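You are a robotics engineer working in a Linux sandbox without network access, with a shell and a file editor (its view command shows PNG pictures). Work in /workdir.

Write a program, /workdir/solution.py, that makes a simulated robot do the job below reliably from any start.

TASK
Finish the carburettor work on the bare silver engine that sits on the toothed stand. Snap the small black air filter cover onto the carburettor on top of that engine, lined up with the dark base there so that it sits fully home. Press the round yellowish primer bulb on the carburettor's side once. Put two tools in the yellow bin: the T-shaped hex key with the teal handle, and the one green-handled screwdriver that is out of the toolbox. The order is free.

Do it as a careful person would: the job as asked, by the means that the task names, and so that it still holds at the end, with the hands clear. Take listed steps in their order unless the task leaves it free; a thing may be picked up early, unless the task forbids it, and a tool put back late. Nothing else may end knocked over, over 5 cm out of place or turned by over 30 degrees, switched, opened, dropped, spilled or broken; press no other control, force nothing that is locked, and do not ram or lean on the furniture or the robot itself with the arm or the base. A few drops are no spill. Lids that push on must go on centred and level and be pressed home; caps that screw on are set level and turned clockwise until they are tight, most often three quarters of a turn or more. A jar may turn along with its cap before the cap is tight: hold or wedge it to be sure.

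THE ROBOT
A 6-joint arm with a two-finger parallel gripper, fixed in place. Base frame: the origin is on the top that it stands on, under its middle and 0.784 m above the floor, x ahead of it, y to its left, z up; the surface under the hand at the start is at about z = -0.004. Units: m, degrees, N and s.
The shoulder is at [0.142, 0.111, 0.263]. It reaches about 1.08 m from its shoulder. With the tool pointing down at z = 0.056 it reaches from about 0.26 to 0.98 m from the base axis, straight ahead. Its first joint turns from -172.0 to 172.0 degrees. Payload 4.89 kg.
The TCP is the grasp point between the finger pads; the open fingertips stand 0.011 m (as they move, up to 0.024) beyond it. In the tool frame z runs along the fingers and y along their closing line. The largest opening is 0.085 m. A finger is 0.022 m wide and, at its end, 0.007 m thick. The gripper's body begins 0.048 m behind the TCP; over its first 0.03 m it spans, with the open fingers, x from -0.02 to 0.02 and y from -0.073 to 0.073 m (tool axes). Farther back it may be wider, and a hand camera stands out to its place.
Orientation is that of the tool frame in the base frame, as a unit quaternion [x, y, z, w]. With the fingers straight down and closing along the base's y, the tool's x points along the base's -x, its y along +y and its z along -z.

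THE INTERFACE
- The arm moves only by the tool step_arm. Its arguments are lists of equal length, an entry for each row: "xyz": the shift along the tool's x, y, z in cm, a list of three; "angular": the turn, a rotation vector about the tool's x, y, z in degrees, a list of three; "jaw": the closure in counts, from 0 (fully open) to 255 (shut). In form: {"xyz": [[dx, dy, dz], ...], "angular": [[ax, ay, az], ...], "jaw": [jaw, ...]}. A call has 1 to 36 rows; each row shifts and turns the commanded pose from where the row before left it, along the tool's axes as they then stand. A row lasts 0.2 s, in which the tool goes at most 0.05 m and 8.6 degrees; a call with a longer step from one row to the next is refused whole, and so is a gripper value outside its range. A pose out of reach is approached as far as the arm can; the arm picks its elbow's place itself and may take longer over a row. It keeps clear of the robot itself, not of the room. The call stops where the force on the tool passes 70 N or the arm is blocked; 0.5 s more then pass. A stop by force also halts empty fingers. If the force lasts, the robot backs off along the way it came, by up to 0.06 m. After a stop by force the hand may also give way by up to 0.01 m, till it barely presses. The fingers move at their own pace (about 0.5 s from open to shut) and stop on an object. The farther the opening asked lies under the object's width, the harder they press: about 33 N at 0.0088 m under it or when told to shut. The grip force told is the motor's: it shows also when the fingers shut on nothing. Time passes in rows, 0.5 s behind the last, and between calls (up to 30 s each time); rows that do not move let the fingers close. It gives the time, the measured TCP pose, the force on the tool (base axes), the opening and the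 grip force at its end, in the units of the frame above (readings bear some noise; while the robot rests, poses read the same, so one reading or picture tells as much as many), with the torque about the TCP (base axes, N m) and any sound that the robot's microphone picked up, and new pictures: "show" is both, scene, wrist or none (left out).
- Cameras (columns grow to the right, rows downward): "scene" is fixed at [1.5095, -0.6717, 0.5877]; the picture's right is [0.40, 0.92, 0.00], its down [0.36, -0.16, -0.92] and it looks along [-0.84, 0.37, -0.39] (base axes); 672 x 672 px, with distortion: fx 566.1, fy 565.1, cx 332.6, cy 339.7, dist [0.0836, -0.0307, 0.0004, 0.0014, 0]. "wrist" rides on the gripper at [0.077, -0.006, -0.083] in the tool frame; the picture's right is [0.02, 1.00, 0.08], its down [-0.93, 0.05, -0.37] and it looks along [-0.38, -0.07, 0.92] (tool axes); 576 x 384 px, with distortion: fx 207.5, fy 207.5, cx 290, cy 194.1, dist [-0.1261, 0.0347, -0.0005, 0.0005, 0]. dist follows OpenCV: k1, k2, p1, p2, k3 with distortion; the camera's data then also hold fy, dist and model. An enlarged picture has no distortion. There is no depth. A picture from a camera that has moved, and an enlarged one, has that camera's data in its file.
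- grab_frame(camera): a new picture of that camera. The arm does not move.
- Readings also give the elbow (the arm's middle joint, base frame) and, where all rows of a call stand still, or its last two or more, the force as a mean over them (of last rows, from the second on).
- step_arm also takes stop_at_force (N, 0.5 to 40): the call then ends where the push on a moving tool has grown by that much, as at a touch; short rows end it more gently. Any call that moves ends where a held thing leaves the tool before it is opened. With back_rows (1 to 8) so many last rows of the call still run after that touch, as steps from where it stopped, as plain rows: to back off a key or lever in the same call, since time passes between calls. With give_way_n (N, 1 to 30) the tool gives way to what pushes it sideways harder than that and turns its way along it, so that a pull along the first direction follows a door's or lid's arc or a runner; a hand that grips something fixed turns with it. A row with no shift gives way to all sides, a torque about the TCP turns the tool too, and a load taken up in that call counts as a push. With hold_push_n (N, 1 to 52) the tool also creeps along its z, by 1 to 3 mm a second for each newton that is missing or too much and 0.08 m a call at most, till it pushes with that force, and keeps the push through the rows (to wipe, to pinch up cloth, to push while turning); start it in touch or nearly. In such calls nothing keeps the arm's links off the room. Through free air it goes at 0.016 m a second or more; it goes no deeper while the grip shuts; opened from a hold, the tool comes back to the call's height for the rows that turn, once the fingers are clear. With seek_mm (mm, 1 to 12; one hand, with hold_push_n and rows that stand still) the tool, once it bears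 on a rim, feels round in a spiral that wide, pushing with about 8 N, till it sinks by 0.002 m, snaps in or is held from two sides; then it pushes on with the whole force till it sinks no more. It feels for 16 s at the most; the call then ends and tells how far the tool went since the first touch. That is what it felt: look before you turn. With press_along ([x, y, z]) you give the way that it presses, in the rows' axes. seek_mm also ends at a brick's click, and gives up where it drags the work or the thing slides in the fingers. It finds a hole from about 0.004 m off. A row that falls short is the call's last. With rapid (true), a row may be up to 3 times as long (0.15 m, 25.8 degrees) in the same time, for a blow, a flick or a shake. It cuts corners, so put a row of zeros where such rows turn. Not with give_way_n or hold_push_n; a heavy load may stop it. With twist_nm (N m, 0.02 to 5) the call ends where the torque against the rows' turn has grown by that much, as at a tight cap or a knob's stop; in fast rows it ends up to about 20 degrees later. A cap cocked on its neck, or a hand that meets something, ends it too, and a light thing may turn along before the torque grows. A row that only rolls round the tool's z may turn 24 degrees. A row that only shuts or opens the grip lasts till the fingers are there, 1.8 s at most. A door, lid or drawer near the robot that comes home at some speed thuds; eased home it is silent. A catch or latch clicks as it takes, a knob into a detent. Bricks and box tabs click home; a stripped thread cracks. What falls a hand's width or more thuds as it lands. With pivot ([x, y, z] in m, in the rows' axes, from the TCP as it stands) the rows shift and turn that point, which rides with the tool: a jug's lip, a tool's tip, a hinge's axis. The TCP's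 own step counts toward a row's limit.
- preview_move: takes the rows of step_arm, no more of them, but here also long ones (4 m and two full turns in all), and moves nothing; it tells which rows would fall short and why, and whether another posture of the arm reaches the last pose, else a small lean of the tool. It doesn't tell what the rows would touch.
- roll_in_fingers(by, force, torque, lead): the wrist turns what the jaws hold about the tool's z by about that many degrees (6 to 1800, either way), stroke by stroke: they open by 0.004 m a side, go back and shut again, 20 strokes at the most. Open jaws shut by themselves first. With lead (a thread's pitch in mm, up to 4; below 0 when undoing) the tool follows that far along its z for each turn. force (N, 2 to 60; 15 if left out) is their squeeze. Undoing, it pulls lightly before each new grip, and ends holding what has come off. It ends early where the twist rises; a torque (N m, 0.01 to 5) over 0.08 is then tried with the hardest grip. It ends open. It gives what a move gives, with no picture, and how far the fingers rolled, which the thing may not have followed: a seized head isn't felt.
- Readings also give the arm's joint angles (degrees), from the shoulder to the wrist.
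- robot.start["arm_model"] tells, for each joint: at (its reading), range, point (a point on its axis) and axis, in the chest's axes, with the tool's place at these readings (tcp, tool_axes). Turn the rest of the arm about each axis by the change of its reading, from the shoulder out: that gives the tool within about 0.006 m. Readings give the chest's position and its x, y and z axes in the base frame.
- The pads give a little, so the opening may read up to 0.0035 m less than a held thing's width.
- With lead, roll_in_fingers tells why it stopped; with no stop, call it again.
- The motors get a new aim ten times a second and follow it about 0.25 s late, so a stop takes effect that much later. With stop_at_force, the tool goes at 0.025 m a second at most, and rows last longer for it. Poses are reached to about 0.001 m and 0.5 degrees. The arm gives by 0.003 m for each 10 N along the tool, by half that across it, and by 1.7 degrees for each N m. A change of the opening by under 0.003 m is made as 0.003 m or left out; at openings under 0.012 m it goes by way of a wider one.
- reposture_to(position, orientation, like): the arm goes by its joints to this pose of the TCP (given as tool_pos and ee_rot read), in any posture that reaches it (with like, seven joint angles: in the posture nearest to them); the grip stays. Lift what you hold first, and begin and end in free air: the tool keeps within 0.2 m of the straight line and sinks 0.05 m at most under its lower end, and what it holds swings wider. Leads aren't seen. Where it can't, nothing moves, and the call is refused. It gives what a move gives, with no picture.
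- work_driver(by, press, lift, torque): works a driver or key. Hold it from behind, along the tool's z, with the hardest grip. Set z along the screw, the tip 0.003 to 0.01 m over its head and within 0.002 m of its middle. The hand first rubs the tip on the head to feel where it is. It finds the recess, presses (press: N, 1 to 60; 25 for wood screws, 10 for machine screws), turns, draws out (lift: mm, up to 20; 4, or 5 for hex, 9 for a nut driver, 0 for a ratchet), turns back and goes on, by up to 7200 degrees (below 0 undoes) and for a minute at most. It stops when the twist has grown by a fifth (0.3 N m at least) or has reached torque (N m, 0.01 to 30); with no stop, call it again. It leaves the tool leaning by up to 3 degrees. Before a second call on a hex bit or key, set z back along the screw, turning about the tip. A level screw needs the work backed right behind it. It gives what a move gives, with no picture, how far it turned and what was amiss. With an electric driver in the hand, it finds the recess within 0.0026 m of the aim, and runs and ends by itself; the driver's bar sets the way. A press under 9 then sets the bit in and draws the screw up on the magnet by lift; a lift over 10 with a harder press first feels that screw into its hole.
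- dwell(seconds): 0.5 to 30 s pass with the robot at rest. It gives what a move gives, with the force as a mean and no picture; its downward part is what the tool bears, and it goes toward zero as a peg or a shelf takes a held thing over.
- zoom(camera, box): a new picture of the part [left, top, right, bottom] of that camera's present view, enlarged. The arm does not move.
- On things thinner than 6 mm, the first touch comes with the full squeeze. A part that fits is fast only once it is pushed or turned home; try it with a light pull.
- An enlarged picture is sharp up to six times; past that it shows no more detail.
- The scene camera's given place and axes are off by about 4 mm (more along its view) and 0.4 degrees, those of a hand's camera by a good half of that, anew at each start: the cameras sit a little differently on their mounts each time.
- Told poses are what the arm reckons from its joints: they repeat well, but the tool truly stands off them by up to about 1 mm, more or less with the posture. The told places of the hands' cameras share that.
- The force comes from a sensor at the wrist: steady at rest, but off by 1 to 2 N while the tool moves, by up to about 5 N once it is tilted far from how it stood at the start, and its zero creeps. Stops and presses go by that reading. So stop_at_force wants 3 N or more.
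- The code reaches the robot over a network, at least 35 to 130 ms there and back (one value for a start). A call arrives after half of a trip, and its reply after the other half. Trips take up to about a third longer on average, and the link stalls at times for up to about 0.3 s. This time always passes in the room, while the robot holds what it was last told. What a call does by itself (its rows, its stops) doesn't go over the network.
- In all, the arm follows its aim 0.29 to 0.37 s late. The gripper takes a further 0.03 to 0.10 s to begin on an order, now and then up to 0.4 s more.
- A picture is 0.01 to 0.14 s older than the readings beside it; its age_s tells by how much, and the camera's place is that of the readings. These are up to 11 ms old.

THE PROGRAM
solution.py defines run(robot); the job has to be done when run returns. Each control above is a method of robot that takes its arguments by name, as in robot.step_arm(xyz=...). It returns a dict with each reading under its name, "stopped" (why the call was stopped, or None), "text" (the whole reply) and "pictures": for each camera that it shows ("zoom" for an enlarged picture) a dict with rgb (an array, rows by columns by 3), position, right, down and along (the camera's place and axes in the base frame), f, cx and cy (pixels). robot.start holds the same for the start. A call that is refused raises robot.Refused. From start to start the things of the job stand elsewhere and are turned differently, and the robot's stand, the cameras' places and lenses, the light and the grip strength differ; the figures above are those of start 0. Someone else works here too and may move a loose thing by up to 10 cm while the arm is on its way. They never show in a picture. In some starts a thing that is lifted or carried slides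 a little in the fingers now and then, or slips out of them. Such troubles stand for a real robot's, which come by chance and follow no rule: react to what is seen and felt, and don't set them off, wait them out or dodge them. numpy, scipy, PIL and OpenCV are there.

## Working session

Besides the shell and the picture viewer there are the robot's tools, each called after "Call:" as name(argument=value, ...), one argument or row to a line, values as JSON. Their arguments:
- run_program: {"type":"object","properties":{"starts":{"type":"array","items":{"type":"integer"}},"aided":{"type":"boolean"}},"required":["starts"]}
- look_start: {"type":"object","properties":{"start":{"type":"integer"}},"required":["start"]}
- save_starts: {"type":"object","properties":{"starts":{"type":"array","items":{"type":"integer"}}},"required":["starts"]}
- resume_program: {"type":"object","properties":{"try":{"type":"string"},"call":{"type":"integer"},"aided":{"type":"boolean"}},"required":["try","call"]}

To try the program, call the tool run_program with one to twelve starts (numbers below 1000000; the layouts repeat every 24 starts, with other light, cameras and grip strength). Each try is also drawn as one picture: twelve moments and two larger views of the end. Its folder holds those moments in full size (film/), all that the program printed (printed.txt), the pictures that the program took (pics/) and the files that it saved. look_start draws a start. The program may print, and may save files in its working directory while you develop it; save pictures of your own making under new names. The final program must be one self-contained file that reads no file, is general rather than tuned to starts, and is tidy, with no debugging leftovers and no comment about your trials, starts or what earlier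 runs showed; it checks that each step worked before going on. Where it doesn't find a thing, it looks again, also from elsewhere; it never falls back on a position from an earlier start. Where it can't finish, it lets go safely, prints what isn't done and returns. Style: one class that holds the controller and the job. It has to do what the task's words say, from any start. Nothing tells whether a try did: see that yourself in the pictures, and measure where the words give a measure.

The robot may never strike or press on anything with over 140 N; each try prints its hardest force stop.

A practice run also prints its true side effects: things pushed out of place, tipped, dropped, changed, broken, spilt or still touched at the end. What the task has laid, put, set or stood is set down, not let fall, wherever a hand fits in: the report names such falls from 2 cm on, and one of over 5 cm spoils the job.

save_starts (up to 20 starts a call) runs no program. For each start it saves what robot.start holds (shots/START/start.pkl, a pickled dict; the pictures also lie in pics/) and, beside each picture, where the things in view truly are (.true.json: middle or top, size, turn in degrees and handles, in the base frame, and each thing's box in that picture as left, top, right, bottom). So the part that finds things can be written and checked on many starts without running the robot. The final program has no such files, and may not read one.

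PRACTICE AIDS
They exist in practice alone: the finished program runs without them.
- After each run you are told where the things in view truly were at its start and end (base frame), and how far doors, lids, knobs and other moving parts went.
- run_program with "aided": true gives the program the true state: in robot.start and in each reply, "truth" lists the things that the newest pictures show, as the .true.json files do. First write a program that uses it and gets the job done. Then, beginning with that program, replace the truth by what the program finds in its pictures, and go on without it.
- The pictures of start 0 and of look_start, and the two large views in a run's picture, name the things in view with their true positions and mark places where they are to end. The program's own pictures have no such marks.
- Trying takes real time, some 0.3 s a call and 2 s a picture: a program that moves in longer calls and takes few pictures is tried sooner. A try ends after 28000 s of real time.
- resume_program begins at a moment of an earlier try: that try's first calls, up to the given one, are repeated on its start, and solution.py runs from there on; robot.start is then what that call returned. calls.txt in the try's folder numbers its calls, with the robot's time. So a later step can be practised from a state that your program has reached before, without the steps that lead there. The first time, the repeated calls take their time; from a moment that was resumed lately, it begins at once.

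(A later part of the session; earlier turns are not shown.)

```bash
cd /workdir && sed -n 268,290p src/c_motion.py; sed -n 1,48p src/d_cam.py; cat src/e_handle.py
```

```text
    def travel(self, pos, rot):
        """Go to a pose round the obstacles."""
        q = self.route(pos, rot)
        if q is None:
            raise RuntimeError("no clear way for the arm")
        places, axes = self.posture(q)[:2]
        turns = Rotation.from_matrix(axes[:-1].swapaxes(1, 2) @ axes[1:]).magnitude()
        cost = np.r_[0, np.cumsum(np.maximum(np.linalg.norm(np.diff(places, axis=0), axis=1) / 0.045, turns / 0.135))]
        count = int(np.ceil(cost[-1])) + 2
        speed = np.minimum(np.minimum(np.arange(1, count + 1), np.arange(count, 0, -1)), 3)
        at = np.cumsum(speed) / speed.sum() * cost[-1]
        poses = list(zip(*self.posture(np.stack([np.interp(at, cost, joint) for joint in q.T], -1))[:2]))
        stop = self.send(poses + 2 * poses[-1:])
        if stop:
            self.barred.append(q[-1])
            raise RuntimeError(f"stopped on the way: {stop}")
        self.free_force = self.force

    # ------------------------------------------------------------ looking

    def set_up_cameras(self, pictures):
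        """Note how the hand's camera is said to sit, and guess from both cameras in which direction the work is."""
        self.lens = pictures["wrist"]
        self.mount = np.zeros(6)
        view, scene = make_view(self.lens), make_view(pictures["scene"])
        self.eye, self.eye_axes = self.rot.T @ (view.pos - self.pos), self.rot.T @ view.axes
        self.views, self.scans = [scene], []
        self.news = {}  # by name: the first view taken since the thing last moved
        watched = on_level(scene, scene.centre, 0.1)
        self.bearing = heading(unit((watched - self.shoulder) * FLAT) + unit((self.pos - self.shoulder) * FLAT))
        self.stations = list(STATIONS)

    def hand_view(self, picture):
        """A view of the hand's camera, with the part that the gripper hides marked."""
        view = make_view(picture)
        riding = SimpleNamespace(f=view.f, centre=view.centre, pos=self.eye, axes=self.eye_axes)
        half, tip = self.width / 2, tip_reach(self.width)
        boxes = [block([-0.022, 0.022], [-0.08, 0.08], [-0.07, -0.048])]
        for side in (1, -1):
            boxes += [block([-0.013, 0.013], side * (half + np.array([-0.002, 0.016])), [tip - 0.04, tip + 0.002]),
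                      block([-0.02, 0.02], side * (half + np.array([-0.002, 0.036])), [-0.06, tip - 0.034])]
        for box in boxes:
            corners = project(remounted(riding, self.mount), box).astype(np.int32)
            cv2.fillConvexPoly(view.open, cv2.convexHull(corners), 0)
        return remounted(view, self.mount)

    def picture(self):
        """A new view of the hand's camera."""
        return self.hand_view(self.robot.grab_frame(camera="wrist")["pictures"]["wrist"])

    def close_up(self, point, half):
        """An enlarged view of what lies round a point."""
        local = ((point[:3] - self.true_pos) @ self.true_rot - self.eye) @ self.eye_axes
        flat = local[:2] / local[2]
        flat *= np.polyval([self.lens["dist"][1], self.lens["dist"][0], 1], flat @ flat)
        size = np.array(self.lens["rgb"].shape[1::-1])
        middle = np.clip(flat * self.lens["f"] + [self.lens["cx"], self.lens["cy"]], 0, size)
        box = np.clip(middle + np.array([[-1], [1]]) * half * self.lens["f"] / local[2], 0, size)
        return self.hand_view(self.robot.zoom(camera="wrist", box=box.astype(int).ravel().tolist())["pictures"]["zoom"])

    def look_at(self, point, distance, yaw=None):
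        """Bring the hand's camera over a point, as steeply as the arm can; with a yaw, about that way round."""
        point = point[:3]
        yaws, lean, side, aim, farther = block(np.radians(range(0, 360, 20)), np.arange(0, 0.9, 0.2), (0, -0.9, 0.9),
                                               (-0.2, 0.1, -0.45), (1, 1.3)).T
        rot = turn(lean[:, None] * about_z(heading(point - self.shoulder) + side - np.pi / 2)[..., 0]) @ hand_axes(yaws)
    # ------------------------------------------------------------ handling

    def holds(self, kind, pose, count, goal=None):
        """Ways to grip a thing at a pose that also reach a goal, the best first.

        A hold's pos and rot are the thing's frame in that of the tool.
        """
        goal = pose if goal is None else goal
        if kind is BIN:
            x, y, z = self.bin_size / MM * [0.5, 0.5, 1] - [3, 3, 0]
            grips = [(side * x, share * y, 90, 4, 0.6 * abs(share), z - 26)
                     for side, share in block((-1, 1), np.linspace(-0.7, 0.7, 5))]
            grips += [(share * x, -y, 0, 4, 0.3, 0.56 * z - 25) for share in (-0.4, 0, 0.4)]
            balls = np.c_[BIN.walls[::7] * self.bin_size / BIN.size, np.full(len(BIN.walls[::7]), 8)]
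        else:
            grips, balls = [(*grip, 1 if kind is COVER else 2) for grip in kind.grips], kind.balls
        flip, pitch, roll = np.radians(block((0, 180), range(-60, 61, 6), range(-kind.cant, kind.cant + 1, 8))).T
        slant = abs(np.sin(roll))
        self.map_obstacles(without=None if kind is BIN else kind)
        found = []
        for x, y, way, width, cost, height in grips:
            width, rot = width * MM, hand_axes(np.radians(way) + flip, pitch, roll)
            opening = width + (0.03 if kind is BIN else 0.014 if kind is COVER else 0.018)
            pad = block(np.linspace(-11, 11, 9), [0], np.linspace(-20, 0, 9)) * MM + tip_reach(width) * UP
            pad = pad @ rot.swapaxes(1, 2)
            touching = pad[..., 2:] < pad[..., 2:].min(1, keepdims=True) + 0.01
            pos = [x * MM, y * MM, 0] - (pad * touching).sum(1) / touching.sum(1)
            pos[:, 2] = height * MM - pad[..., 2].min(1) + slant * (width + SNUG) / 2
            rise = np.outer(slant * (opening - width - SNUG) / 2, UP)
            body = self.hand_balls(opening)
            bulky = body[body[:, 3] > 0.0075]
            aloft = ((pos + rise)[:, 2:] + rot[:, 2] @ bulky[:, :3].T - bulky[:, 3]).min(1) > 0.005
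            arrives = self.in_range(self.joints(placed(pos, goal) + HOVER * UP, about_z(goal[3]) @ rot))
            fit = np.flatnonzero(aloft & arrives)
            costs = cost + 1.2 * abs(pitch) + 3 * abs(roll)
            best, totals = self.rank(placed(pos + rise, pose)[fit], about_z(pose[3]) @ rot[fit], costs[fit], body,
                                     HOVER * UP, least=-0.002, count=count)
            for i, total in zip(fit[best], totals):
                fork = 0.003 + 0.023 * slant[i] if kind is BIN and slant[i] else 0  # shut fingers would tip the bin
                found.append(SimpleNamespace(kind=kind, pos=-pos[i] @ rot[i], rot=rot[i].T, balls=balls * MM,
                                             width=width, opening=opening, closing=fork, rise=rise[i], cost=total))
        self.map_obstacles(without=kind)
        return sorted(found, key=lambda hold: hold.cost)[:count]

    def touches(self, kind, pose, count, point):
        """Like holds, but with only the edge of the shut fingertips at a point of the thing's frame (mm)."""
        yaw, pitch = np.radians(block(range(0, 360, 10), range(6, 61, 6))).T
        rot = hand_axes(yaw, pitch)
        pos = np.multiply(point, MM) - rot @ [-0.011, 0, tip_reach(0)]
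        self.map_obstacles(without=kind)
        best = self.rank(placed(pos, pose), about_z(pose[3]) @ rot, pitch, self.hand_balls(0), HOVER * UP, count=count)
        return [SimpleNamespace(kind=kind, pos=-pos[i] @ rot[i], rot=rot[i].T, balls=kind.balls * MM, opening=0,
                                cost=total) for i, total in zip(*best)]

    @staticmethod
    def hand_for(hold, pose):
        """The tool's position and axes that bring a held thing to a pose."""
        rot = about_z(pose[..., 3]) @ hold.rot.T
        return pose[..., :3] - rot @ hold.pos, rot

    def last_look(self, kind):
        """Make sure that a thing has not been moved. Light may fool this look, so a place found twice stands."""
        pose = self.poses[kind.name]
        seen = self.check_bin() if kind is BIN else self.locate(kind, pose, 0.02)
        if seen is not None and apart(seen, pose) < 0.01 and np.cos(seen[3] - pose[3]) > 0.98:
            self.note(kind, seen)
        elif apart(pose, self.doubted) > 0.005:
            self.doubted = pose
            self.find(kind)
            raise RuntimeError(f"the {kind.name} seems to have been moved")
        return self.poses[kind.name]

    def take(self, hold):
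        """Grip a thing, after a last look from just over it."""
        kind = hold.kind
        pose = self.poses[kind.name]
        pos, rot = self.hand_for(hold, pose)
        self.map_obstacles()
        if self.clearance(self.joints(pos + HOVER * UP, rot)[None], self.body())[0] < 0.005:
            self.set_jaw(hold.opening)
        self.travel(pos + HOVER * UP, rot)
        seen = self.last_look(kind)
        pos, rot = self.hand_for(hold, seen)
        self.opening = hold.opening
        self.slide(pos + HOVER * UP, rot, settle=2)
        if self.slide(pos + hold.rise, step=0.005, stop_at_force=6) and self.true_pos[2] > pos[2] + 0.005:
            self.barred.append(self.joints(pos, rot))
            raise RuntimeError(f"the fingers met something over the {kind.name}")
        self.set_jaw(hold.width + SNUG + hold.closing)
        self.trim(pos, rot)
        self.set_jaw(hold.closing)
        self.rest()
        log("gripped", kind.name, self.width, self.force, self.reply["gripper_force"], self.true_pos - pos)
        if not max(0.3 * hold.width, hold.width - 0.008) < self.width < hold.width + hold.closing + 0.01:
            self.set_jaw(hold.opening)
            raise RuntimeError(f"the fingers missed the {kind.name}")
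        self.held, hold.gripped = hold, self.width
        if seen[2] < self.table + 0.1:
            self.sources[kind.name] = seen
        self.map_obstacles()

    def lift(self, height):
        """Rise by up to so much, as far as the arm reaches."""
        heights = np.linspace(0.005, height, 12)
        reached = self.joints(self.pos + heights[:, None] * UP, np.stack([self.rot] * len(heights)))[:, 2] > 0.2
        self.slide(self.pos + heights[reached].max(initial=0.005) * UP, settle=0)

    def put_down(self, pos, slack=0.012):
        """Lower the held thing to about pos until it is borne, and open the fingers."""
        hold = self.held
        if not self.slide(pos + 0.006 * UP, step=0.005, settle=2, stop_at_force=7) or self.true_pos[2] < pos[2] + slack:
            self.press_on(-UP, 5, self.true_pos[2] - pos[2] + 0.008)
        log("put down", hold.kind.name, self.true_pos - pos, self.force)
        if self.true_pos[2] > pos[2] + slack:
            raise RuntimeError(f"the {hold.kind.name} met something on its way down")
        resting = pos if self.true_pos[2] < pos[2] + 0.012 else self.true_pos
        self.release((resting + self.rot @ hold.pos)[2])

    def release(self, height):
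        """Open the fingers round a thing that has come to rest at a height."""
        hold, self.held = self.held, None
        pos, rot = self.true_pos + self.true_rot @ hold.pos, self.true_rot @ hold.rot
        self.note(hold.kind, np.r_[pos[:2], height, heading(rot[:, 0])])
        self.slide(self.pos * FLAT + (self.true_pos[2] + 0.5 * MM) * UP, settle=0)
        self.set_jaw(hold.opening if hold.kind is BIN else self.width + RELEASE)

    def berth(self, hold):
        """The best tool pose for setting a held tool on the bin's floor, as position, axes and cost; or None."""
        yaw, tip, roll = block(np.radians(range(0, 360, 10)), (0, -0.12, 0.12, -0.24, 0.24), (0, -0.15, 0.15)).T
        rot = about_z(yaw) @ turn(np.c_[roll, tip, 0 * tip]) @ hold.rot.T
        balls = self.body(hold.width + RELEASE, hold)
        centres, radii = balls[:, :3] @ rot.swapaxes(1, 2), balls[:, 3:]
        height = BIN.floor - (centres - radii)[..., 2].min(1)
        fall = height + rot[:, 2] @ (hold.pos + hold.rot @ np.r_[hold.kind.grips[0][:2], 8] * MM) - 0.008 - BIN.floor
        under = (centres - radii)[..., 2:] + height[:, None, None] - 0.012
        inner = self.bin_size[:2] / 2 - 0.008
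        low = np.where(under < self.bin_size[2] * np.array([1, 0.56]), radii - centres[..., :2], -1).max(1) - inner
        high = inner - np.where(under < self.bin_size[2], radii + centres[..., :2], -1).max(1)
        play = (high - low) / 2
        fitting = np.flatnonzero((fall < 0.015) & (play > 0).all(1))
        x, y, index = block(np.linspace(-1, 1, 5), np.linspace(-1, 1, 7), fitting).T
        index, pose = index.astype(int), self.poses[BIN.name]
        pos = placed(np.c_[(low + play)[index] + np.c_[x, y] * np.maximum(play[index] - 0.006, 0), height[index]], pose)
        cramped = np.maximum(1 - play.min(1) / 0.008, 0)
        cost = (60 * fall + abs(roll) + abs(tip) + cramped)[index] + 0.1 * (x ** 2 + y ** 2)
        rot = about_z(pose[3]) @ rot[index]
        for best, total in zip(*self.rank(pos, rot, cost, balls, (self.bin_size[2] + 0.02) * UP, 0.01, -0.002)):
            return pos[best], rot[best], total
        return None

    def check_bin(self):
        """The bin's pose if its outline is still where it was, else None."""
        view, pose = self.picture(), self.poses[BIN.name]

        def place(points):
            return placed(points * self.bin_size / BIN.size, pose)

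        outline = project(view, place(visible_edges(BIN, view, place).mean(1)))
        off = ndimage.map_coordinates(yellow_depth(view, pose), outline.T[::-1], order=1)
        log("check bin", len(off), np.mean(abs(off) < 0.006), np.mean(abs(off) < 0.009))
        return pose if np.sum(abs(off) < 0.009) >= 0.6 * len(off) else None

    def shifts(self, holds, goals, cost):
        """For each hold that allows it, the best way to slide a thing to one of some poses, with its cost."""
        for hold in holds:
            start = self.hand_for(hold, self.poses[hold.kind.name])[0]
            pos, rot = self.hand_for(hold, goals)
            reached = np.flatnonzero(self.in_range(self.joints(pos + HOVER * UP, rot)))
            pos, rot, balls = pos[reached], rot[reached], self.body(hold.opening, hold)
            for best, total in zip(*self.rank(pos, rot, cost[reached], balls, start - pos, 0.015, -0.002)):
                yield total + hold.cost, hold, pos[best], rot[best]

    def plan_shift(self, kind, holds, goals, cost):
        """The cheapest way to slide a thing to one of some poses: a hold, and the tool's pose at the end."""
        for speck in (12, 25, 50):
            self.map_obstacles(kind, speck)
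            if plans := list(islice(self.shifts(holds, goals, cost), 6)):
                log("shift", kind.name, speck, [(round(p[0], 2), p[2] - self.hand_for(p[1], self.poses[kind.name])[0]) for p in sorted(plans, key=lambda p: p[0])[:1]][0])
                return min(plans, key=lambda plan: plan[0])[1:]
        self.map_obstacles()
        raise RuntimeError(f"no way to slide the {kind.name}")

    def handy_places(self, kind):
        """Poses for a thing on free bench nearby where an upright hand can work over it, with their costs."""
        pose = self.poses[kind.name]
        length, way = block(np.arange(0.04, 0.35, 0.02), np.radians(range(0, 360, 10))).T
        moves = length[:, None] * about_z(way)[..., 0]
        covered = moves[:, None, :2] + self.known[kind.name][::9, :2]
        bench = np.vstack([scan.points[abs(scan.points[:, 2] - self.table) < 0.015] for scan in self.scans])
        bench = np.vstack([thinned(bench * FLAT, 0.04, 15), self.known[kind.name]])[:, :2]
        good = (Delaunay(bench).find_simplex(covered) >= 0).all(1)
        self.map_obstacles(without=kind)
        span = 0.05 if kind is BIN else 0.025
        pos = moves[:, None] + placed(block((-span, span), (-span, span), (0.05, 0.18)), pose)
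        rot = hand_axes(heading(self.shoulder - pos).ravel()).reshape(*pos.shape, 3)
        free = np.minimum(self.clearance(self.joints(pos, rot), self.hand_balls(0.03)).min(1), 0.03)
        cost = 4 * length - 15 * free
        for name in set(self.known) - {kind.name, *self.in_bin()}:
            cost += 8 * np.maximum(0.09 - cKDTree(self.known[name][:, :2]).query(covered)[0].min(1), 0)
        good &= free > 0
        return (pose + np.c_[moves, 0 * way])[good], cost[good]

    def move_bin(self, goals, cost, goal=None):
        """Take the bin by a wall and slide it to the cheapest of some poses."""
        pose = self.poses[BIN.name]
        hold, pos, rot = self.plan_shift(BIN, self.holds(BIN, pose, 60, goal), goals, cost)
        if abs(unit(pos - self.hand_for(hold, pose)[0]) @ rot[:, 1]) < 0.7:  # a loose fork would run along the wall
            hold.closing = max(hold.closing - 0.003, 0)
        self.take(hold)
        self.slide(self.pos + 0.002 * UP, settle=0)
        self.slide(pos + 0.002 * UP, rot, step=0.012)
        self.slide(self.pos - 0.002 * UP)
        self.release(self.table)
        self.lift(HOVER)

    def drag(self, start, rot, move):
        """Draw a small thing along with the fingertips on its top. Tells whether they stayed on it all the way."""
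        self.travel(start + HOVER * UP, rot)
        stopped = self.slide(start + 0.005 * UP, step=0.005, settle=2, stop_at_force=6)
        if stopped or not self.press_on(-UP, 4, 0.032, MM):
            return False
        for piece in np.diff(along_line([start, start + move], 0.03), axis=0):
            if self.slide(self.pos + piece, step=0.008, settle=2) or not self.press_on(-UP, 3, 0.003, MM):
                return False
        return True

    def shove(self, kind, move):
        """Push a small thing part of a way from behind. Tells whether there was room for the hand."""
        pose = self.poses[kind.name]
        way, move = unit(move) @ about_z(pose[3]), unit(move) * (min(np.linalg.norm(move), 0.08) + 0.025)
        behind = np.max((kind.top - kind.balls[:, :3]) @ way + kind.balls[:, 3]) + 30
        holds = self.touches(kind, pose, 30, kind.top * FLAT - behind * way + 4 * UP)
        for _, _, end, rot in self.shifts(holds, pose + np.r_[move, 0][None], np.zeros(1)):
            self.travel(end - move + HOVER * UP, rot)
            if not self.slide(end - move, step=0.005, stop_at_force=6):
                self.slide(end, step=0.005, stop_at_force=12)
            log("shoved", self.true_pos - end, self.force, rot[:, 2])
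            return True
        return False

    def draw_nearer(self, kind):
        """Slide a small thing to where it is easier to take: by its top, or from behind if it has snagged that way."""
        pose = self.poses[kind.name]
        hold, end, rot = self.plan_shift(kind, self.touches(kind, pose, 30, kind.top), *self.handy_places(kind))
        start = self.hand_for(hold, pose)[0]
        snagged, self.snagged = self.snagged, False
        self.set_jaw(0)
        if not (snagged and self.shove(kind, end - start)):
            self.snagged = not self.drag(start, rot, end - start)
            log("dragged", self.true_pos - end, self.force, self.snagged)
        self.lose(kind.name)
        self.lift(HOVER)
```

```bash
cd /workdir && cat src/f_job.py; cat dev.py ph.py lg.sh chk.py
```

```text
    # ------------------------------------------------------------ the job

    def get_bearings(self):
        """Map the bench round the engine, and find the carburettor and the bench's height."""
        while self.survey(self.bearing, 0.8):
            self.table += np.median([height for height in self.ground(self.pos, 0.4) if abs(height) < 0.03] or [0])
        self.bearing = heading(next(self.sightings(BASE), self.pos) - self.shoulder)
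        while self.survey(self.bearing, 0.6):
            pass
        self.calibrate()
        self.feel_bench()

    def best_hold(self, kind, pose, goal, limit=np.inf):
        """The cheapest hold for a thing at a pose and for its goal together; None if all cost over the limit."""
        best = None
        for hold in self.holds(kind, pose, 150):
            if hold.cost < limit - 0.1 and (end := goal(hold)) and hold.cost + end[2] < limit:
                best, limit = hold, hold.cost + end[2]
        log("plan", kind.name, limit, best and (best.cost, -best.pos @ best.rot, best.rot[2]))
        self.map_obstacles()
        return best

    def pick_up(self, kind, goal):
        """Take a thing with a hold that suits its goal; what lies too awkwardly for that is drawn nearer first."""
        for _ in range(5):
            if self.held:
                break
            pose = self.find(kind)
            if kind is COVER and self.upturned:
                self.turn_cover_over()
            elif hold := self.best_hold(kind, pose, goal):
                self.take(hold)
                self.lift(HOVER)
                if kind is COVER and self.width < hold.gripped - MM:
                    self.let_go()  # it has slid, and its low sides leave little to hold
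            else:
                self.draw_nearer(kind)
        end = self.held and goal(self.held)
        if not end:
            raise RuntimeError(f"no way to bring the {kind.name} to its place")
        return end[:2]

    def fetch_bin(self, kind):
        """Draw the bin nearer if the hand cannot get down into it with a tool, however handy that lies."""
        if BIN.name not in self.known:
            self.find(BIN)
        handy = np.r_[self.shoulder + [0.5, 0, 0.15], np.pi / 2]
        limit = 1.5 if self.bin_home is None and not self.in_bin() else 4
        if not self.held and not self.best_hold(kind, handy, self.berth, limit):
            for other in (KEY, DRIVER, COVER):
                if other.name not in self.known:
                    self.find(other)
            pose = self.find(BIN)
            if self.bin_home is None:
                self.bin_home = pose
            self.move_bin(*self.handy_places(BIN))
            self.find(BIN)

    def stow(self, kind):
        """Set a tool down in the bin."""
        self.fetch_bin(kind)
        pos, rot = self.pick_up(kind, self.berth)
        log("berth", (pos - self.poses[BIN.name][:3]) @ about_z(self.poses[BIN.name][3]), np.degrees(heading(rot[:, 0]) - self.poses[BIN.name][3]), rot[:, 2])
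        self.travel(pos + (self.bin_size[2] + 0.02) * UP, rot)
        before = self.last_look(BIN)
        self.put_down(pos)
        self.lift(self.bin_size[2] + 0.02)
        moved = apart(self.find(BIN), before) > 0.015
        if (seen := self.locate(kind, self.poses[kind.name], 0.03)) is not None:
            self.note(kind, seen)
        elif moved:
            self.find(kind)
        if not self.over_bin(self.poses[kind.name]):
            raise RuntimeError(f"the {kind.name} does not lie in the bin")

    def bin_astray(self):
        """Look whether the bin is away from where it stood."""
        pose = self.find(BIN)
        log("astray", pose - self.bin_home)
        return apart(pose, self.bin_home) > 0.03 or np.cos(pose[3] - self.bin_home[3]) < 0.95

    def put_bin_back(self):
        """If the bin was drawn nearer, slide it back."""
        if self.bin_home is not None and self.bin_astray():
            goals = self.bin_home + block((-0.012, 0, 0.012), (-0.012, 0, 0.012), [0], [0])
            self.move_bin(goals, 20 * apart(goals, self.bin_home), self.bin_home)
            if self.bin_astray():
                raise RuntimeError("the bin is not back in its place")
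        self.bin_home = None

    def press_bulb(self):
        """Push the bulb in once with the side of the shut fingers."""
        base = self.poses[BASE.name]
        inward = -about_z(base[3])[:, 0]
        flip, lean = block((0, np.pi), np.radians(range(-40, 41, 4))).T
        rot = about_z(base[3]) @ hand_axes(flip, 0, lean)
        pos = placed(BULB_TIP, base) - 0.011 * inward - 0.016 * rot[..., 2]
        cost = abs(lean) + 0.02 * abs(self.joints(pos, rot)[:, 5] - self.joints(self.pos, self.rot)[5])
        cost += np.maximum(0.5 - self.joints(pos, rot)[:, 2], 0)
        for best in self.rank(pos - 0.008 * inward, rot, cost, self.body(0), 0.05 * UP)[0]:
            pos, rot = pos[best], rot[best]
            self.set_jaw(0)
            self.travel(pos - 0.008 * inward + 0.05 * UP, rot)
            if self.slide(pos - 0.008 * inward, step=0.005, settle=3, stop_at_force=5):
                raise RuntimeError("the fingers met something beside the bulb")
            self.free_force, self.clicked = self.force, False
            self.slide(pos + (BULB_STROKE + 3.5 * MM) * inward, step=MM, settle=3)
            for _ in range(3):
                if not self.clicked:
                    self.slide(self.pos + MM * inward, settle=3)
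            push = (self.free_force - self.force) @ inward
            log("bulb", self.clicked, push, (self.true_pos - pos) @ inward, lean[best])
            self.slide(pos - 0.008 * inward, step=0.004, settle=0)
            self.lift(0.05)
            if self.clicked or push > 3:
                return
        self.find(BASE)
        raise RuntimeError("the fingers did not get to the bulb")

    def seating(self, hold):
        """The tool pose that sets the held cover on its base, as position, axes and cost; or None."""
        pos, rot = self.hand_for(hold, self.poses[BASE.name] + SEAT)
        cost = np.maximum(0.5 - self.joints(pos, rot)[2:3], 0)
        for total in self.rank(pos[None] + 0.015 * UP, rot[None], cost, self.hand_balls(hold.opening), 0.025 * UP)[1]:
            return pos, rot, total
        return None

    def push_home(self, most, lowest):
        """Push the cover down past its catch, with at most so much force and no farther than a height of the tool."""
        while (self.force - self.free_force)[2] < min(most, 18 if self.snapped else most) and self.true_pos[2] > lowest:
            if self.slide(self.pos - 2.5 * MM * UP, settle=2):
                break
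            log("push", (self.true_pos[2] - lowest) * 1000 - 5, self.force - self.free_force, self.snapped)

    def turn_cover_over(self):
        """Bring the upturned cover to open bench and roll it over its wide end there, a quarter turn at a time."""
        spots, rough = self.open_spots()
        first, last = (hand_axes(np.pi / 2, pitch) for pitch in np.radians([55, -35]))
        for lean in (first, hand_axes(np.pi / 2), last):
            rot = about_z(spots[:, 3]) @ lean
            q = self.joints(spots[:, :3] + 0.01 * UP - 0.018 * rot[..., 2], rot)
            rough -= 20 * self.clearance(q, self.hand_balls(0.075))
        place = spots[np.argmin(rough + apart(spots, self.poses[COVER.name]))]
        holds = self.holds(COVER, self.poses[COVER.name], 1, place)
        if not holds:
            self.draw_nearer(COVER)
            return
        self.take(holds[0])
        self.sources[COVER.name] = place
        self.lift(HOVER)
        self.let_go()
        pose = self.find(COVER)

        def tips_at(height, lean):
            """The tool's pose with the middle of the fingertips at a height."""
            return placed([0, 0.008, height] - tip_reach(0.06) * lean[:, 2], pose), about_z(pose[3]) @ lean

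        self.travel(*tips_at(HOVER, first))
        for before, after in ((0.016, 0.032), (0.032, 0.009)):
            if self.slide(*tips_at(before, first), step=0.005, settle=2, stop_at_force=8):
                raise RuntimeError("the fingers met something over the cover")
            self.set_jaw(0)
            self.slide(*tips_at(0.05, first), settle=0)
            self.slide(*tips_at(0.05, last), settle=2)
            self.slide(*tips_at(after, last), step=0.003, settle=2, stop_at_force=4)
            log("quarter", self.width, self.true_pos - tips_at(after, last)[0], self.force)
            self.set_jaw(0.075)
        self.lift(HOVER)

    def cover_on_base(self):
        """Whether the cover has been left on top of the engine, snapped on or not."""
        return not self.held and COVER.name in self.known and self.poses[COVER.name][2] > self.table + 0.1

    def view_seat(self):
        """Take a close look at the base, or at the cover if that lies on it."""
        base, covered = self.poses[BASE.name], self.cover_on_base()
        self.look_at(base, 0.2 if covered else 0.15)
        if not covered and (seen := self.locate(BASE, base, 0.02)) is not None:
            self.note(BASE, seen)
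        elif not self.held and (seen := self.locate(COVER, base + SEAT, 0.03)) is not None:
            self.note(COVER, seen)
        else:
            self.find(COVER if covered else BASE)

    def press_cover(self):
        """Press on the top of the cover with the shut fingertips."""
        pose = self.poses[COVER.name]
        for hold in self.touches(COVER, pose, 1, COVER.top):
            pos, rot = self.hand_for(hold, pose)
            self.map_obstacles()
            self.set_jaw(0)
            self.travel(pos + 0.03 * UP, rot)
            self.slide(pos + 0.005 * UP, step=0.005, settle=2, stop_at_force=6)
            self.push_home(48, pos[2] - 0.012)
            self.lift(HOVER)

    def lift_cover(self):
        """If the cover lies on its base, take it just clear of that."""
        if self.cover_on_base():
            hold = self.best_hold(COVER, self.poses[COVER.name], self.seating)
            if not hold:
                raise RuntimeError("no way to grip the cover on its base")
            self.take(hold)
            self.lift(0.008)

    def set_cover(self):
        """Set the cover on its base with as firm a push as the grip bears, and let go of it."""
        self.lift_cover()
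        pos, rot = self.pick_up(COVER, self.seating)
        if apart(self.pos, pos) > 0.025 or self.rot[:, 0] @ rot[:, 0] < 0.95:
            self.travel(pos + 0.03 * UP, rot)
        self.trim(pos + 0.008 * UP, rot)
        self.push_home(min(27, 0.7 * self.reply["gripper_force"]), pos[2] - 0.005)
        if not self.snapped and (self.force - self.free_force)[2] < 2:
            raise RuntimeError("the base is not under the cover")
        self.release(self.poses[BASE.name][2])
        self.lift(HOVER)

    def fit_cover(self):
        """Snap the cover on. Off centre it only rests on the base's rim, without a sound, and is gripped anew."""
        pressed = False
        for _ in range(5):
            if self.snapped:
                return
            self.view_seat()
            off = self.poses[COVER.name] - self.poses[BASE.name] - SEAT if self.cover_on_base() else np.ones(4)
            log("cover off", off[:3] @ about_z(self.poses[BASE.name][3] + np.pi) * 1000, np.degrees(np.sin(off[3])))
            pressed = not pressed and np.hypot(*off[:2]) < 0.003 and np.cos(off[3]) > np.cos(0.06)
            if pressed:
                self.press_cover()
            else:
                self.set_cover()
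        if not self.snapped:
            self.view_seat()
            self.lift_cover()
            self.let_go()
            raise RuntimeError("the cover has not snapped on")

    def let_go(self):
        """Set a held thing back where it lay on the bench; if the way there is barred, on what is under it."""
        if self.held:
            pos, rot = self.hand_for(self.held, self.sources[self.held.kind.name])
            if self.route(pos + HOVER * UP, rot) is not None:
                self.travel(pos + HOVER * UP, rot)
            self.put_down(self.pos * FLAT + pos * UP, slack=np.inf)
            self.lift(HOVER)

    def back_off(self):
        """Bring the hand clear of what is near it."""
        self.lift(0.03)
        if self.pos[2] < self.table + 0.4:
            self.slide(self.retreat(self.pos, self.rot))

    def attempt(self, step):
        """Do a step, with new tries after a mishap. Tells whether it got done."""
        for count in range(6):
            try:
                if count:
                    self.back_off()
                if count == 3:
                    self.let_go()
                step()
                return True
            except (RuntimeError, ValueError, cv2.error, self.robot.Refused) as mishap:
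                log(__import__("traceback").format_exc() if not isinstance(mishap, RuntimeError) else "")
                print(f"Trying again: {mishap}.")
            except LookupError as missing:
                log(__import__("traceback").format_exc())
                print(f"Giving up for now: {missing}.")
                break
        if step != self.let_go:
            self.attempt(self.let_go)
        return False

    def run(self):
        """Do all steps, and those that failed once more after the others."""
        steps = {"pressing the primer bulb": self.press_bulb,
                 "putting the hex key into the bin": lambda: self.stow(KEY),
                 "putting the screwdriver into the bin": lambda: self.stow(DRIVER),
                 "putting the bin back": self.put_bin_back,
                 "snapping the air filter cover on": self.fit_cover}
        for _ in range(2 if self.attempt(self.get_bearings) else 0):
            steps["putting the bin back"] = self.put_bin_back  # either round may draw it nearer
            steps = {name: step for name, step in steps.items() if not self.attempt(step)}
        self.attempt(self.back_off)
        for name in steps:
            print(f"Not done: {name}.")
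import pickle,glob,os,numpy as np,cv2,time
from m import mont
np.set_printoptions(suppress=True,precision=4,linewidth=200)
exec(''.join(open(f).read() for f in sorted(glob.glob('/workdir/src/[a-wy]_*.py'))))
def job(D):
    j=CarburettorJob(SimpleNamespace(start=D['start'])); return j
def data(s,run='*'):
    return pickle.load(open(sorted(glob.glob(f'/workdir/runs/{run}_start{s}/data.pkl'))[-1],'rb'))
def hmap(P,res=0.005,stat=np.maximum):
    H=np.full((int(1.5/res),int(1.8/res)),-1.0); i=((P[:,0]+0.2)/res).astype(int); k=((P[:,1]+1.2)/res).astype(int)
    ok=(i>=0)&(k>=0)&(i<H.shape[0])&(k<H.shape[1]); np.maximum.at(H,(i[ok],k[ok]),P[ok,2])
    im=cv2.applyColorMap(np.clip((H+0.03)/0.35*255,0,255).astype(np.uint8),cv2.COLORMAP_TURBO); im[H<-0.1]=0
    return im
class End(BaseException): pass
class Replay:
    Refused=KeyError
    def __init__(s,start,run='*',stop=10**9):
        f=sorted(glob.glob(f'/workdir/runs/{run}_start{start}/rec.pkl'))[-1]
        d=pickle.load(open(f,'rb')); s.start,s.calls,s.i,s.stop=d['start'],d['calls'],0,stop; Rec.n=0
    def __getattr__(s,name):
        def call(**kw):
            if s.i>=min(len(s.calls),s.stop): raise End()
            n,k,r=s.calls[s.i]; s.i+=1; Rec.n=s.i
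            if n!=name or (n=='step_arm' and (len(k['xyz'])!=len(kw['xyz']) or abs(np.array(k['xyz'])-kw['xyz']).max()>0.05)): print('DIVERGED at',s.i,n,name); raise End()
            return r
        return call
def old(start,run='*'):
    """namespace of the program as it ran"""
    f=sorted(glob.glob(f'/workdir/runs/{run}_start{start}/rec.pkl'))[-1].replace('rec.pkl','solution.py')
    ns={'mont':1}; exec(open(f).read(),ns); ns['Rec']=Rec; return ns
def state_at(R,j,n):
    """set the job's readings as they were at call n; returns that reply"""
    for c in R.calls[:n]:
        if 'tool_pos' in c[2]: last=c[2]
    j.read(last); j.pos,j.rot=j.true_pos,j.true_rot
    return R.calls[n-1][2]
def tr(r,name):
    for t in r.get('truth') or []:
        if t['name']==name: return t
def recal(R,j,ns,table):
    corners = block((-0.03, 0.03), (-0.03, 0.03), [0]); shots=[]; j.mount=np.zeros(6)
    for n in ns:
        r=state_at(R,j,n); c=tr(r,'carburettor'); v=j.hand_view(r['pictures']['zoom'])
        pose=fit_base(v,search_edges([v],BASE.marks,np.r_[c['centre'][:2],c['centre'][2]+0.018],0.02,0.001)[0])[0]
        shots.append((v,project(v,placed(corners,pose))))
    def misses(v):
        off = [(project(remounted(view, v[4:]), placed(corners, v[:4])) - pixels) * np.linalg.norm(view.pos - pose[:3]) / view.f for view, pixels in shots]
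        return np.r_[np.ravel(off) / 0.0003, v[4:] / [0.002, 0.002, 0.003, 0.004, 0.004, 0.004]]
    o = least_squares(misses, np.r_[pose, j.mount], loss="soft_l1", f_scale=2, x_scale=MM); print(o.status,o.nfev,o.cost); o = least_squares(misses, np.r_[pose, j.mount], x_scale=MM); best=o.x; print(o.status,o.nfev,o.cost,o.fun.round(1))
    j.mount=best[4:]; d=best[2]-BASE.height-table; j.mount[:3]+=d*j.eye_axes[2]; j.table=table
    print('mount',j.mount*1000,abs(misses(best)[:-6]).max(),d)
def upto(s,n,run='*'):
    """the job as it stood after call n, carried over to the present code"""
    ns=old(s,run); ns['log']=lambda *a:None; ns['print']=lambda *a:None
    R=Replay(s,run,stop=n); o=ns['CarburettorJob'](R)
    try: o.run()
    except End: pass
    j=CarburettorJob(R); j.__dict__.update(o.__dict__)
    if j.held: j.held.kind={k.name:k for k in (KEY,DRIVER,COVER,BIN)}[j.held.kind.name]
    return j
def keep(s,n,run='*'):
    """upto, cached"""
    f=f'/tmp/j{s}_{n}_{run}.pkl'
    if not os.path.exists(f):
        j=upto(s,n,run); pickle.dump({k:v for k,v in j.__dict__.items() if k!='robot'},open(f,'wb'))
    j=CarburettorJob(Replay(s,run)); j.__dict__.update(pickle.load(open(f,'rb')))
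    if j.held: j.held.kind={k.name:k for k in (KEY,DRIVER,COVER,BIN)}[j.held.kind.name]
    return j
def upto2(s,n,run='*'):
    """like upto, for any main"""
    ns=old(s,run); ns['log']=lambda *a:None; ns['print']=lambda *a:None
    R=Replay(s,run,stop=n); made=[]; C=ns['CarburettorJob']; init=C.__init__
    def grab(self,robot): made.append(self); init(self,robot)
    C.__init__=grab
    main=ns['run'].__closure__[0].cell_contents
    try: main(R)
    except End: pass
    j=CarburettorJob(R); j.__dict__.update(made[0].__dict__)
    if j.held: j.held.kind={k.name:k for k in (KEY,DRIVER,COVER,BIN)}[j.held.kind.name]
    return j
upto=upto2
exec(open('dev.py').read())
from scipy.sparse.csgraph import connected_components
def metcount(points,scans):
    c=np.zeros((len(scans),len(points)),bool)
    for k,scan in enumerate(scans):
        depth = (points - scan.pos) @ scan.axes[:, 2]
        pixels = np.round(project(scan, points)).astype(int)
        within = (depth > 0.1) & (pixels >= 0).all(1) & (pixels < scan.depth.shape[::-1]).all(1)
        column, row = pixels[within].T; depth = depth[within]
        c[k,within]=abs(scan.depth[row, column] - depth) < 0.008 + 0.07 * depth ** 2
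    return c
def comps(j):
    room = j.room[cKDTree(j.explained).query(j.room, distance_upper_bound=0.018)[0] > 0.018]
    room = room[cKDTree(room).query(room, [12], distance_upper_bound=0.04)[0][:, 0] < 0.04]
    t=cKDTree(room); n,lab=connected_components(t.sparse_distance_matrix(t,0.025)); c=metcount(room,j.scans)
    for l in range(n):
        m=lab==l; P=room[m]
        if P[:,2].min()>j.table+0.08: yield P,c[:,m]
if __name__=='__main__':
  ims=[]
  for s,n in ((138,73),(138,160),(114,64)):
    j=keep(s,n,'047')
    for P,c in comps(j):
        print(s,n,len(P),P.mean(0).round(2),P[:,2].min().round(2),P[:,2].max().round(2),'multi',(c.sum(0)>1).mean().round(2),{k:int(v) for k,v in enumerate(c.sum(1)) if v})
        if apart(P.mean(0),j.shoulder)<0.35 and P[:,0].mean()>0.05 and n!=160 and len(ims)<3 and len(P)>8:
            sc=j.scans[c.sum(1).argmax()]; v=min(j.views,key=lambda v:np.linalg.norm(v.pos-sc.pos)); im=(255*(v.rgb/255)**0.6).astype(np.uint8)[...,::-1].copy()
            for p in project(v,P).astype(int): cv2.circle(im,tuple(p),1,(0,0,255),-1)
            ims.append(im)
  cv2.imwrite('v/a.png',np.hstack(ims))
#!/bin/bash
grep -v "push\|cover off\|check bin\|^  \|Traceback\|^$\|^Lookup" runs/$1_start$2/log.txt | sed 's/air filter cover/cov/;s/np.float64//;s/array//g' | cut -c1-${3:-110}
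import pickle,glob,sys,re,numpy as np,collections
N={'four millimetre tee hex key':'key','short green screwdriver':'drv'}
for f in sorted(glob.glob(f'runs/{sys.argv[1]}_start*/rec.pkl'),key=lambda f:[int(x) for x in re.findall(r'\d+',f)]):
    d=pickle.load(open(f,'rb')); rel={}; heard=[]; stops=[]; fmax=0; binp=None
    for i,(n,k,r) in enumerate(d['calls']):
        T={t['name']:t for t in r.get('truth') or []}
        binp=T.get('parts bin',binp)
        for nm in N:
            if nm in T and binp:
                a=np.radians(binp['yaw']); v=np.array(T[nm]['centre'])-binp['centre']
                rel[N[nm]]=[int(1000*x) for x in (v[0]*np.cos(a)+v[1]*np.sin(a),-v[0]*np.sin(a)+v[1]*np.cos(a),T[nm]['centre'][2]-binp['foot_top_z'][0])]
        if r.get('heard'): heard.append(f"{i+1}:{','.join(r['heard']) if isinstance(r['heard'],list) else r['heard']}")
        if r.get('stopped'): stops.append(f"{i+1}:{str(r['stopped'])[:28]}")
        if 'leant on' in r['text']: stops.append(f"{i+1}:LEANT")
        if 'contact_force' in r: fmax=max(fmax,np.linalg.norm(r['contact_force']))
    print(f[5:-8],len(d['calls']),rel,' '.join(heard),'| F%.0f'%fmax,[s for s in stops if 'force on the tool changed' not in s and 'force on the tool chan' not in s] or '')
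    for l in open(f.replace('rec.pkl','log.txt')):
        if '!!' in l or 'Error' in l: print('     ',l.strip()[:150])
```

```bash
cd /workdir && python chk.py 047; ./lg.sh 047 167 | head -90
```

```text
047_start103 167 {'key': [-18, -21, 13], 'drv': [5, -1, 12]} 57:click 163:snap | F23 
047_start104 157 {'key': [-14, -21, 13], 'drv': [29, -41, 13]} 49:click 153:snap | F20 
047_start105 163 {'key': [-17, 20, 9], 'drv': [0, 22, 13]} 58:click 158:snap | F21 
047_start114 220 {'key': [32, -22, 13], 'drv': [-15, -31, 12]} 57:click 156:snap | F23 
      raise LookupError(f"the {kind.name} is nowhere to be seen")
      LookupError: the hex key is nowhere to be seen
      [68] !! Giving up for now: the hex key is nowhere to be seen.
047_start138 199 {'key': [-781, -28, 9], 'drv': [11, -55, 12]} 49:click | F11 
      [73] !! Trying again: no way to slide the hex key.
      [80] !! Trying again: no way to slide the hex key.
      [87] !! Trying again: no way to slide the hex key.
      [94] !! Trying again: no way to slide the hex key.
      [101] !! Trying again: no way to slide the hex key.
      [108] !! Trying again: no way to slide the hex key.
      raise LookupError(f"the {kind.name} is nowhere to be seen")
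      LookupError: the carburettor is nowhere to be seen
      [188] !! Giving up for now: the carburettor is nowhere to be seen.
      raise LookupError(f"the {kind.name} is nowhere to be seen")
      LookupError: the hex key is nowhere to be seen
      [192] !! Giving up for now: the hex key is nowhere to be seen.
      raise LookupError(f"the {kind.name} is nowhere to be seen")
      LookupError: the carburettor is nowhere to be seen
      [198] !! Giving up for now: the carburettor is nowhere to be seen.
      [199] !! Not done: putting the hex key into the bin.
      [199] !! Not done: snapping the air filter cover on.
047_start143 817 {'key': [-18, 5, 14], 'drv': [23, 39, 13]} 49:click 440:thud 461:thud 685:thud 705:thud 706:thud | F8 ['364:stopped in row 16: the force', '440:stopped in row 7: the held t', '461:stopped in row 10: the held ', '521:stopped in row 13: the held ', '522:stopped in row 8: the force ', '613:stopped in row 8: the force ', '619:stopped in row 11: the force', '659:stopped in row 9: the force ', '685:stopped in row 15: the held ', '705:stopped in row 8: the held t']
      [113] !! Trying again: the fingers missed the yellow bin.
      [331] !! Trying again: no way to bring the air filter cover to its place.
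      [418] !! Trying again: no way to bring the air filter cover to its place.
      [440] !! Trying again: the air filter cover slipped out of the fingers.
      [461] !! Trying again: the air filter cover slipped out of the fingers.
      [685] !! Trying again: the air filter cover slipped out of the fingers.
      [705] !! Trying again: the air filter cover slipped out of the fingers.
      raise LookupError(f"the {kind.name} is nowhere to be seen")
      LookupError: the air filter cover is nowhere to be seen
      [815] !! Giving up for now: the air filter cover is nowhere to be seen.
      [817] !! Not done: snapping the air filter cover on.
047_start167 516 {'key': [16, 11, 14], 'drv': [-16, -55, 13]} 42:click | F9 
      raise LookupError(f"the {kind.name} is nowhere to be seen")
      LookupError: the air filter cover is nowhere to be seen
      [143] !! Giving up for now: the air filter cover is nowhere to be seen.
      raise LookupError(f"the {kind.name} is nowhere to be seen")
      LookupError: the air filter cover is nowhere to be seen
      [338] !! Giving up for now: the air filter cover is nowhere to be seen.
      raise LookupError(f"the {kind.name} is nowhere to be seen")
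      LookupError: the air filter cover is nowhere to be seen
      [490] !! Giving up for now: the air filter cover is nowhere to be seen.
      [516] !! Not done: snapping the air filter cover on.
047_start191 592 {'key': [24, -12, 14], 'drv': [0, -40, 13]} 41:click 498:snap | F21 
      raise LookupError(f"the {kind.name} is nowhere to be seen")
      LookupError: the air filter cover is nowhere to be seen
      [139] !! Giving up for now: the air filter cover is nowhere to be seen.
      [388] !! Trying again: no way to bring the air filter cover to its place.
[21] base [ 0.1159 -0.7719  0.2881  1.6479] 1.2496
[23] base [ 0.1157 -0.7717  0.2884  1.6406] 1.3215
[25] base [ 0.1162 -0.7719  0.2882  1.6432] 1.3087
[27] base [ 0.1163 -0.7714  0.288   1.6406] 1.3327
[27] mount [-0.5263 -0.2295 -0.3358 -0.3113  2.6398  0.2563] res 0.8004
[37] table 0.0004 -0.0007
[42] bulb True 9.1779 0.0084 0.0
[49] bin [ 0.6488 -0.8358 -0.0007  1.5535] [0.1386 0.2395 0.1362] 0.772
[49] plan hex key 1.5 None
[54] hex key [ 0.1841 -0.2618 -0.0007  1.1442] 1.1608
[59] screwdriver [ 0.1864 -0.2506 -0.0007  1.0369] 0.602
[59] screwdriver [ 0.1468 -0.406  -0.0007  2.3653] 0.4204
[59] screwdriver [ 0.0817 -0.3146 -0.0007  5.4647] 0.4421
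[83] screwdriver [ 0.3791 -0.4889 -0.0007  1.5508] 1.2746
[88] cov [ 0.3518 -0.5291 -0.0007  6.1882] 0.1841 0.2117
[88] cov [ 0.3408 -0.4836 -0.0007  2.7833] 0.2731 0.3483
[88] cov [ 0.309  -0.5437 -0.0007  6.0292] 0.2214 0.2742
[93] cov [ 0.3024 -0.5438 -0.0007  5.9381] 0.3078 0.3127
[93] cov [ 0.258  -0.5763 -0.0007  3.8285] 0.2299 0.2379
[93] cov [ 0.2275 -0.5583 -0.0007  4.4545] 0.3758 0.2362
[99] cov [ 0.2016 -0.2836 -0.0007  5.6937] 0.3307 0.4919
[99] cov [ 0.1397 -0.3503 -0.0007  1.3107] 0.2611 0.3541
[99] cov [ 0.1066 -0.2918 -0.0007  1.44  ] 0.2417 0.343
[104] cov [ 0.228  -0.5588 -0.0007  1.6384] 0.3373 0.4453
[104] cov [ 0.1447 -0.5577 -0.0007  4.6429] 0.3256 0.3651
[104] cov [ 0.1476 -0.5254 -0.0007  4.6196] 0.3723 0.4751
[110] cov [ 0.3527 -0.5307 -0.0007  6.2343] 0.1737 0.2552
[110] cov [ 0.2998 -0.5583 -0.0007  5.9027] 0.3104 0.3454
[110] cov [ 0.2948 -0.5314 -0.0007  3.9943] 0.297 0.3363
[116] cov [ 0.1724 -0.7027 -0.0007  4.4409] 0.298 0.3758
[116] cov [ 0.2368 -0.6794 -0.0007  6.0142] 0.2138 0.2755
[116] cov [ 0.2707 -0.6094 -0.0007  2.4532] 0.2452 0.2211
[121] cov [ 0.1692 -0.7147 -0.0007  4.4941] 0.2526 0.423
[121] cov [ 0.2362 -0.6706 -0.0007  6.0692] 0.2217 0.3126
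[121] cov [ 0.1525 -0.7533 -0.0007  4.2267] 0.2913 0.3135
[127] cov [ 0.2041 -0.8027 -0.0007  2.7266] 0.2058 0.3726
[127] cov [ 0.1383 -0.804  -0.0007  5.8414] 0.5031 0.3857
[127] cov [ 0.1605 -0.7262 -0.0007  4.04  ] 0.154 0.2195
[132] cov [ 0.3389 -0.4954 -0.0007  2.5998] 0.3351 0.3402
[132] cov [ 0.3045 -0.4451 -0.0007  0.1854] 0.3303 0.3848
[132] cov [ 0.3442 -0.598  -0.0007  3.8322] 0.2828 0.382
[138] cov [ 0.1701 -0.7305 -0.0007  3.1705] 0.2268 0.4157
[138] cov [ 0.2314 -0.669  -0.0007  5.9441] 0.2212 0.2956
[138] cov [ 0.2663 -0.7035 -0.0007  2.8919] 0.157 0.2915
[143] cov [ 0.1534 -0.2839 -0.0007  2.6681] 0.3626 0.3826
[143] cov [ 0.1443 -0.3582 -0.0007  3.937 ] 0.4097 0.484
[143] cov [ 0.1951 -0.3009 -0.0007  2.7676] 0.2458 0.3704
[143] !! Giving up for now: the cov is nowhere to be seen.
[143] plan screwdriver 1.5 None
[148] cov [ 0.3472 -0.473  -0.0007  6.204 ] 0.4006 0.4382
[148] cov [ 0.4019 -0.5142 -0.0007  3.1122] 0.1799 0.3573
[148] cov [ 0.358  -0.5178 -0.0007  0.2326] 0.2851 0.3377
[153] cov [ 0.1692 -0.7157 -0.0007  4.5155] 0.2649 0.4306
[153] cov [ 0.237  -0.6708 -0.0007  6.0949] 0.2648 0.3198
[153] cov [ 0.1506 -0.7534 -0.0007  4.2321] 0.3376 0.3766
[159] cov [ 0.1362 -0.3545 -0.0007  3.953 ] 0.34 0.3375
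[159] cov [ 0.1031 -0.3135 -0.0007  4.0087] 0.293 0.3212
[159] cov [ 0.2018 -0.2848 -0.0007  5.6816] 0.3912 0.5318
[164] cov [ 0.1388 -0.3533 -0.0007  3.9734] 0.2451 0.3511
[164] cov [ 0.2296 -0.2752 -0.0007  0.6511] 0.2566 0.2724
[164] cov [ 0.1549 -0.2863 -0.0007  5.5852] 0.3102 0.3325
[170] cov [ 0.3517 -0.5298 -0.0007  6.1919] 0.1563 0.2921
[170] cov [ 0.3404 -0.4838 -0.0007  2.7792] 0.2747 0.3565
[170] cov [ 0.3095 -0.5444 -0.0007  6.01  ] 0.2397 0.2588
[176] cov [ 0.1714 -0.7173 -0.0007  4.4867] 0.2714 0.266
[176] cov [ 0.2377 -0.6731 -0.0007  5.9775] 0.2548 0.2625
[176] cov [ 0.2579 -0.596  -0.0007  0.6371] 0.2955 0.3209
[181] cov [ 0.1387 -0.3588 -0.0007  3.95  ] 0.288 0.3856
[181] cov [ 0.1022 -0.3997 -0.0007  0.8784] 0.2468 0.3027
[181] cov [ 0.1665 -0.3059 -0.0007  4.4482] 0.9052 0.7464
[185] bin [ 0.6485 -0.835  -0.0007  1.5519] [0.1385 0.2389 0.1361] 0.8274
[185] shift yellow bin 12 ((1.0), ([-0.1532,  0.1286,  0.    ]))
[194] gripped yellow bin 0.0027 [ 0.14 -0.55  1.18] 24.3 [ 0.0002 -0.0006  0.0003]
[205] bin [ 0.4933 -0.7092 -0.0007  1.5528] [0.1387 0.2389 0.1361] 0.7293
[210] screwdriver [ 0.3773 -0.4893 -0.0007  1.597 ] 1.1325
[210] plan screwdriver 0.8871 ((0.12566370614359174), ([-0.0332, -0.    ,  0.0267]), ([-0.1045,  0.    , -0.99
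[212] screwdriver [ 0.3785 -0.4892 -0.0007  1.5713] 1.1211
[220] gripped screwdriver 0.0192 [ 0.27 -0.92 -0.18] 27.6 [ 0.0001 -0.0006  0.0002]
[221] berth [-0.0135 -0.0041  0.0295] -240.8998 [-0.0195 -0.1807 -0.9834]
[229] put down screwdriver [ 0.0007 -0.0042  0.0022] [ 0.16 -0.27  6.25]
[237] bin [ 0.4933 -0.711  -0.0007  1.5477] [0.1387 0.2381 0.1361] 0.7308
[238] screwdriver [ 0.5287 -0.7133  0.0024  0.5039] 1.3147
[242] bin [ 0.4933 -0.711  -0.0007  1.5492] [0.1387 0.2381 0.1361] 0.7187
[242] astray [-0.1553  0.1239  0.     -0.0027]
[242] shift yellow bin 12 ((0.59), ([ 0.1551, -0.1241,  0.    ]))
[252] gripped yellow bin 0.0027 [0.39 0.1  0.  ] 23.3 [-0.0003 -0.0003 -0.    ]
[263] bin [ 0.6486 -0.8377 -0.0007  1.5548] [0.1386 0.2396 0.1362] 0.7437
[263] astray [ 0.0001 -0.0027  0.      0.0029]
[265] base [ 0.1155 -0.7735  0.2876  1.6505] 1.2409
[270] cov [ 0.1361 -0.3558 -0.0007  3.9593] 0.202 0.3338
```

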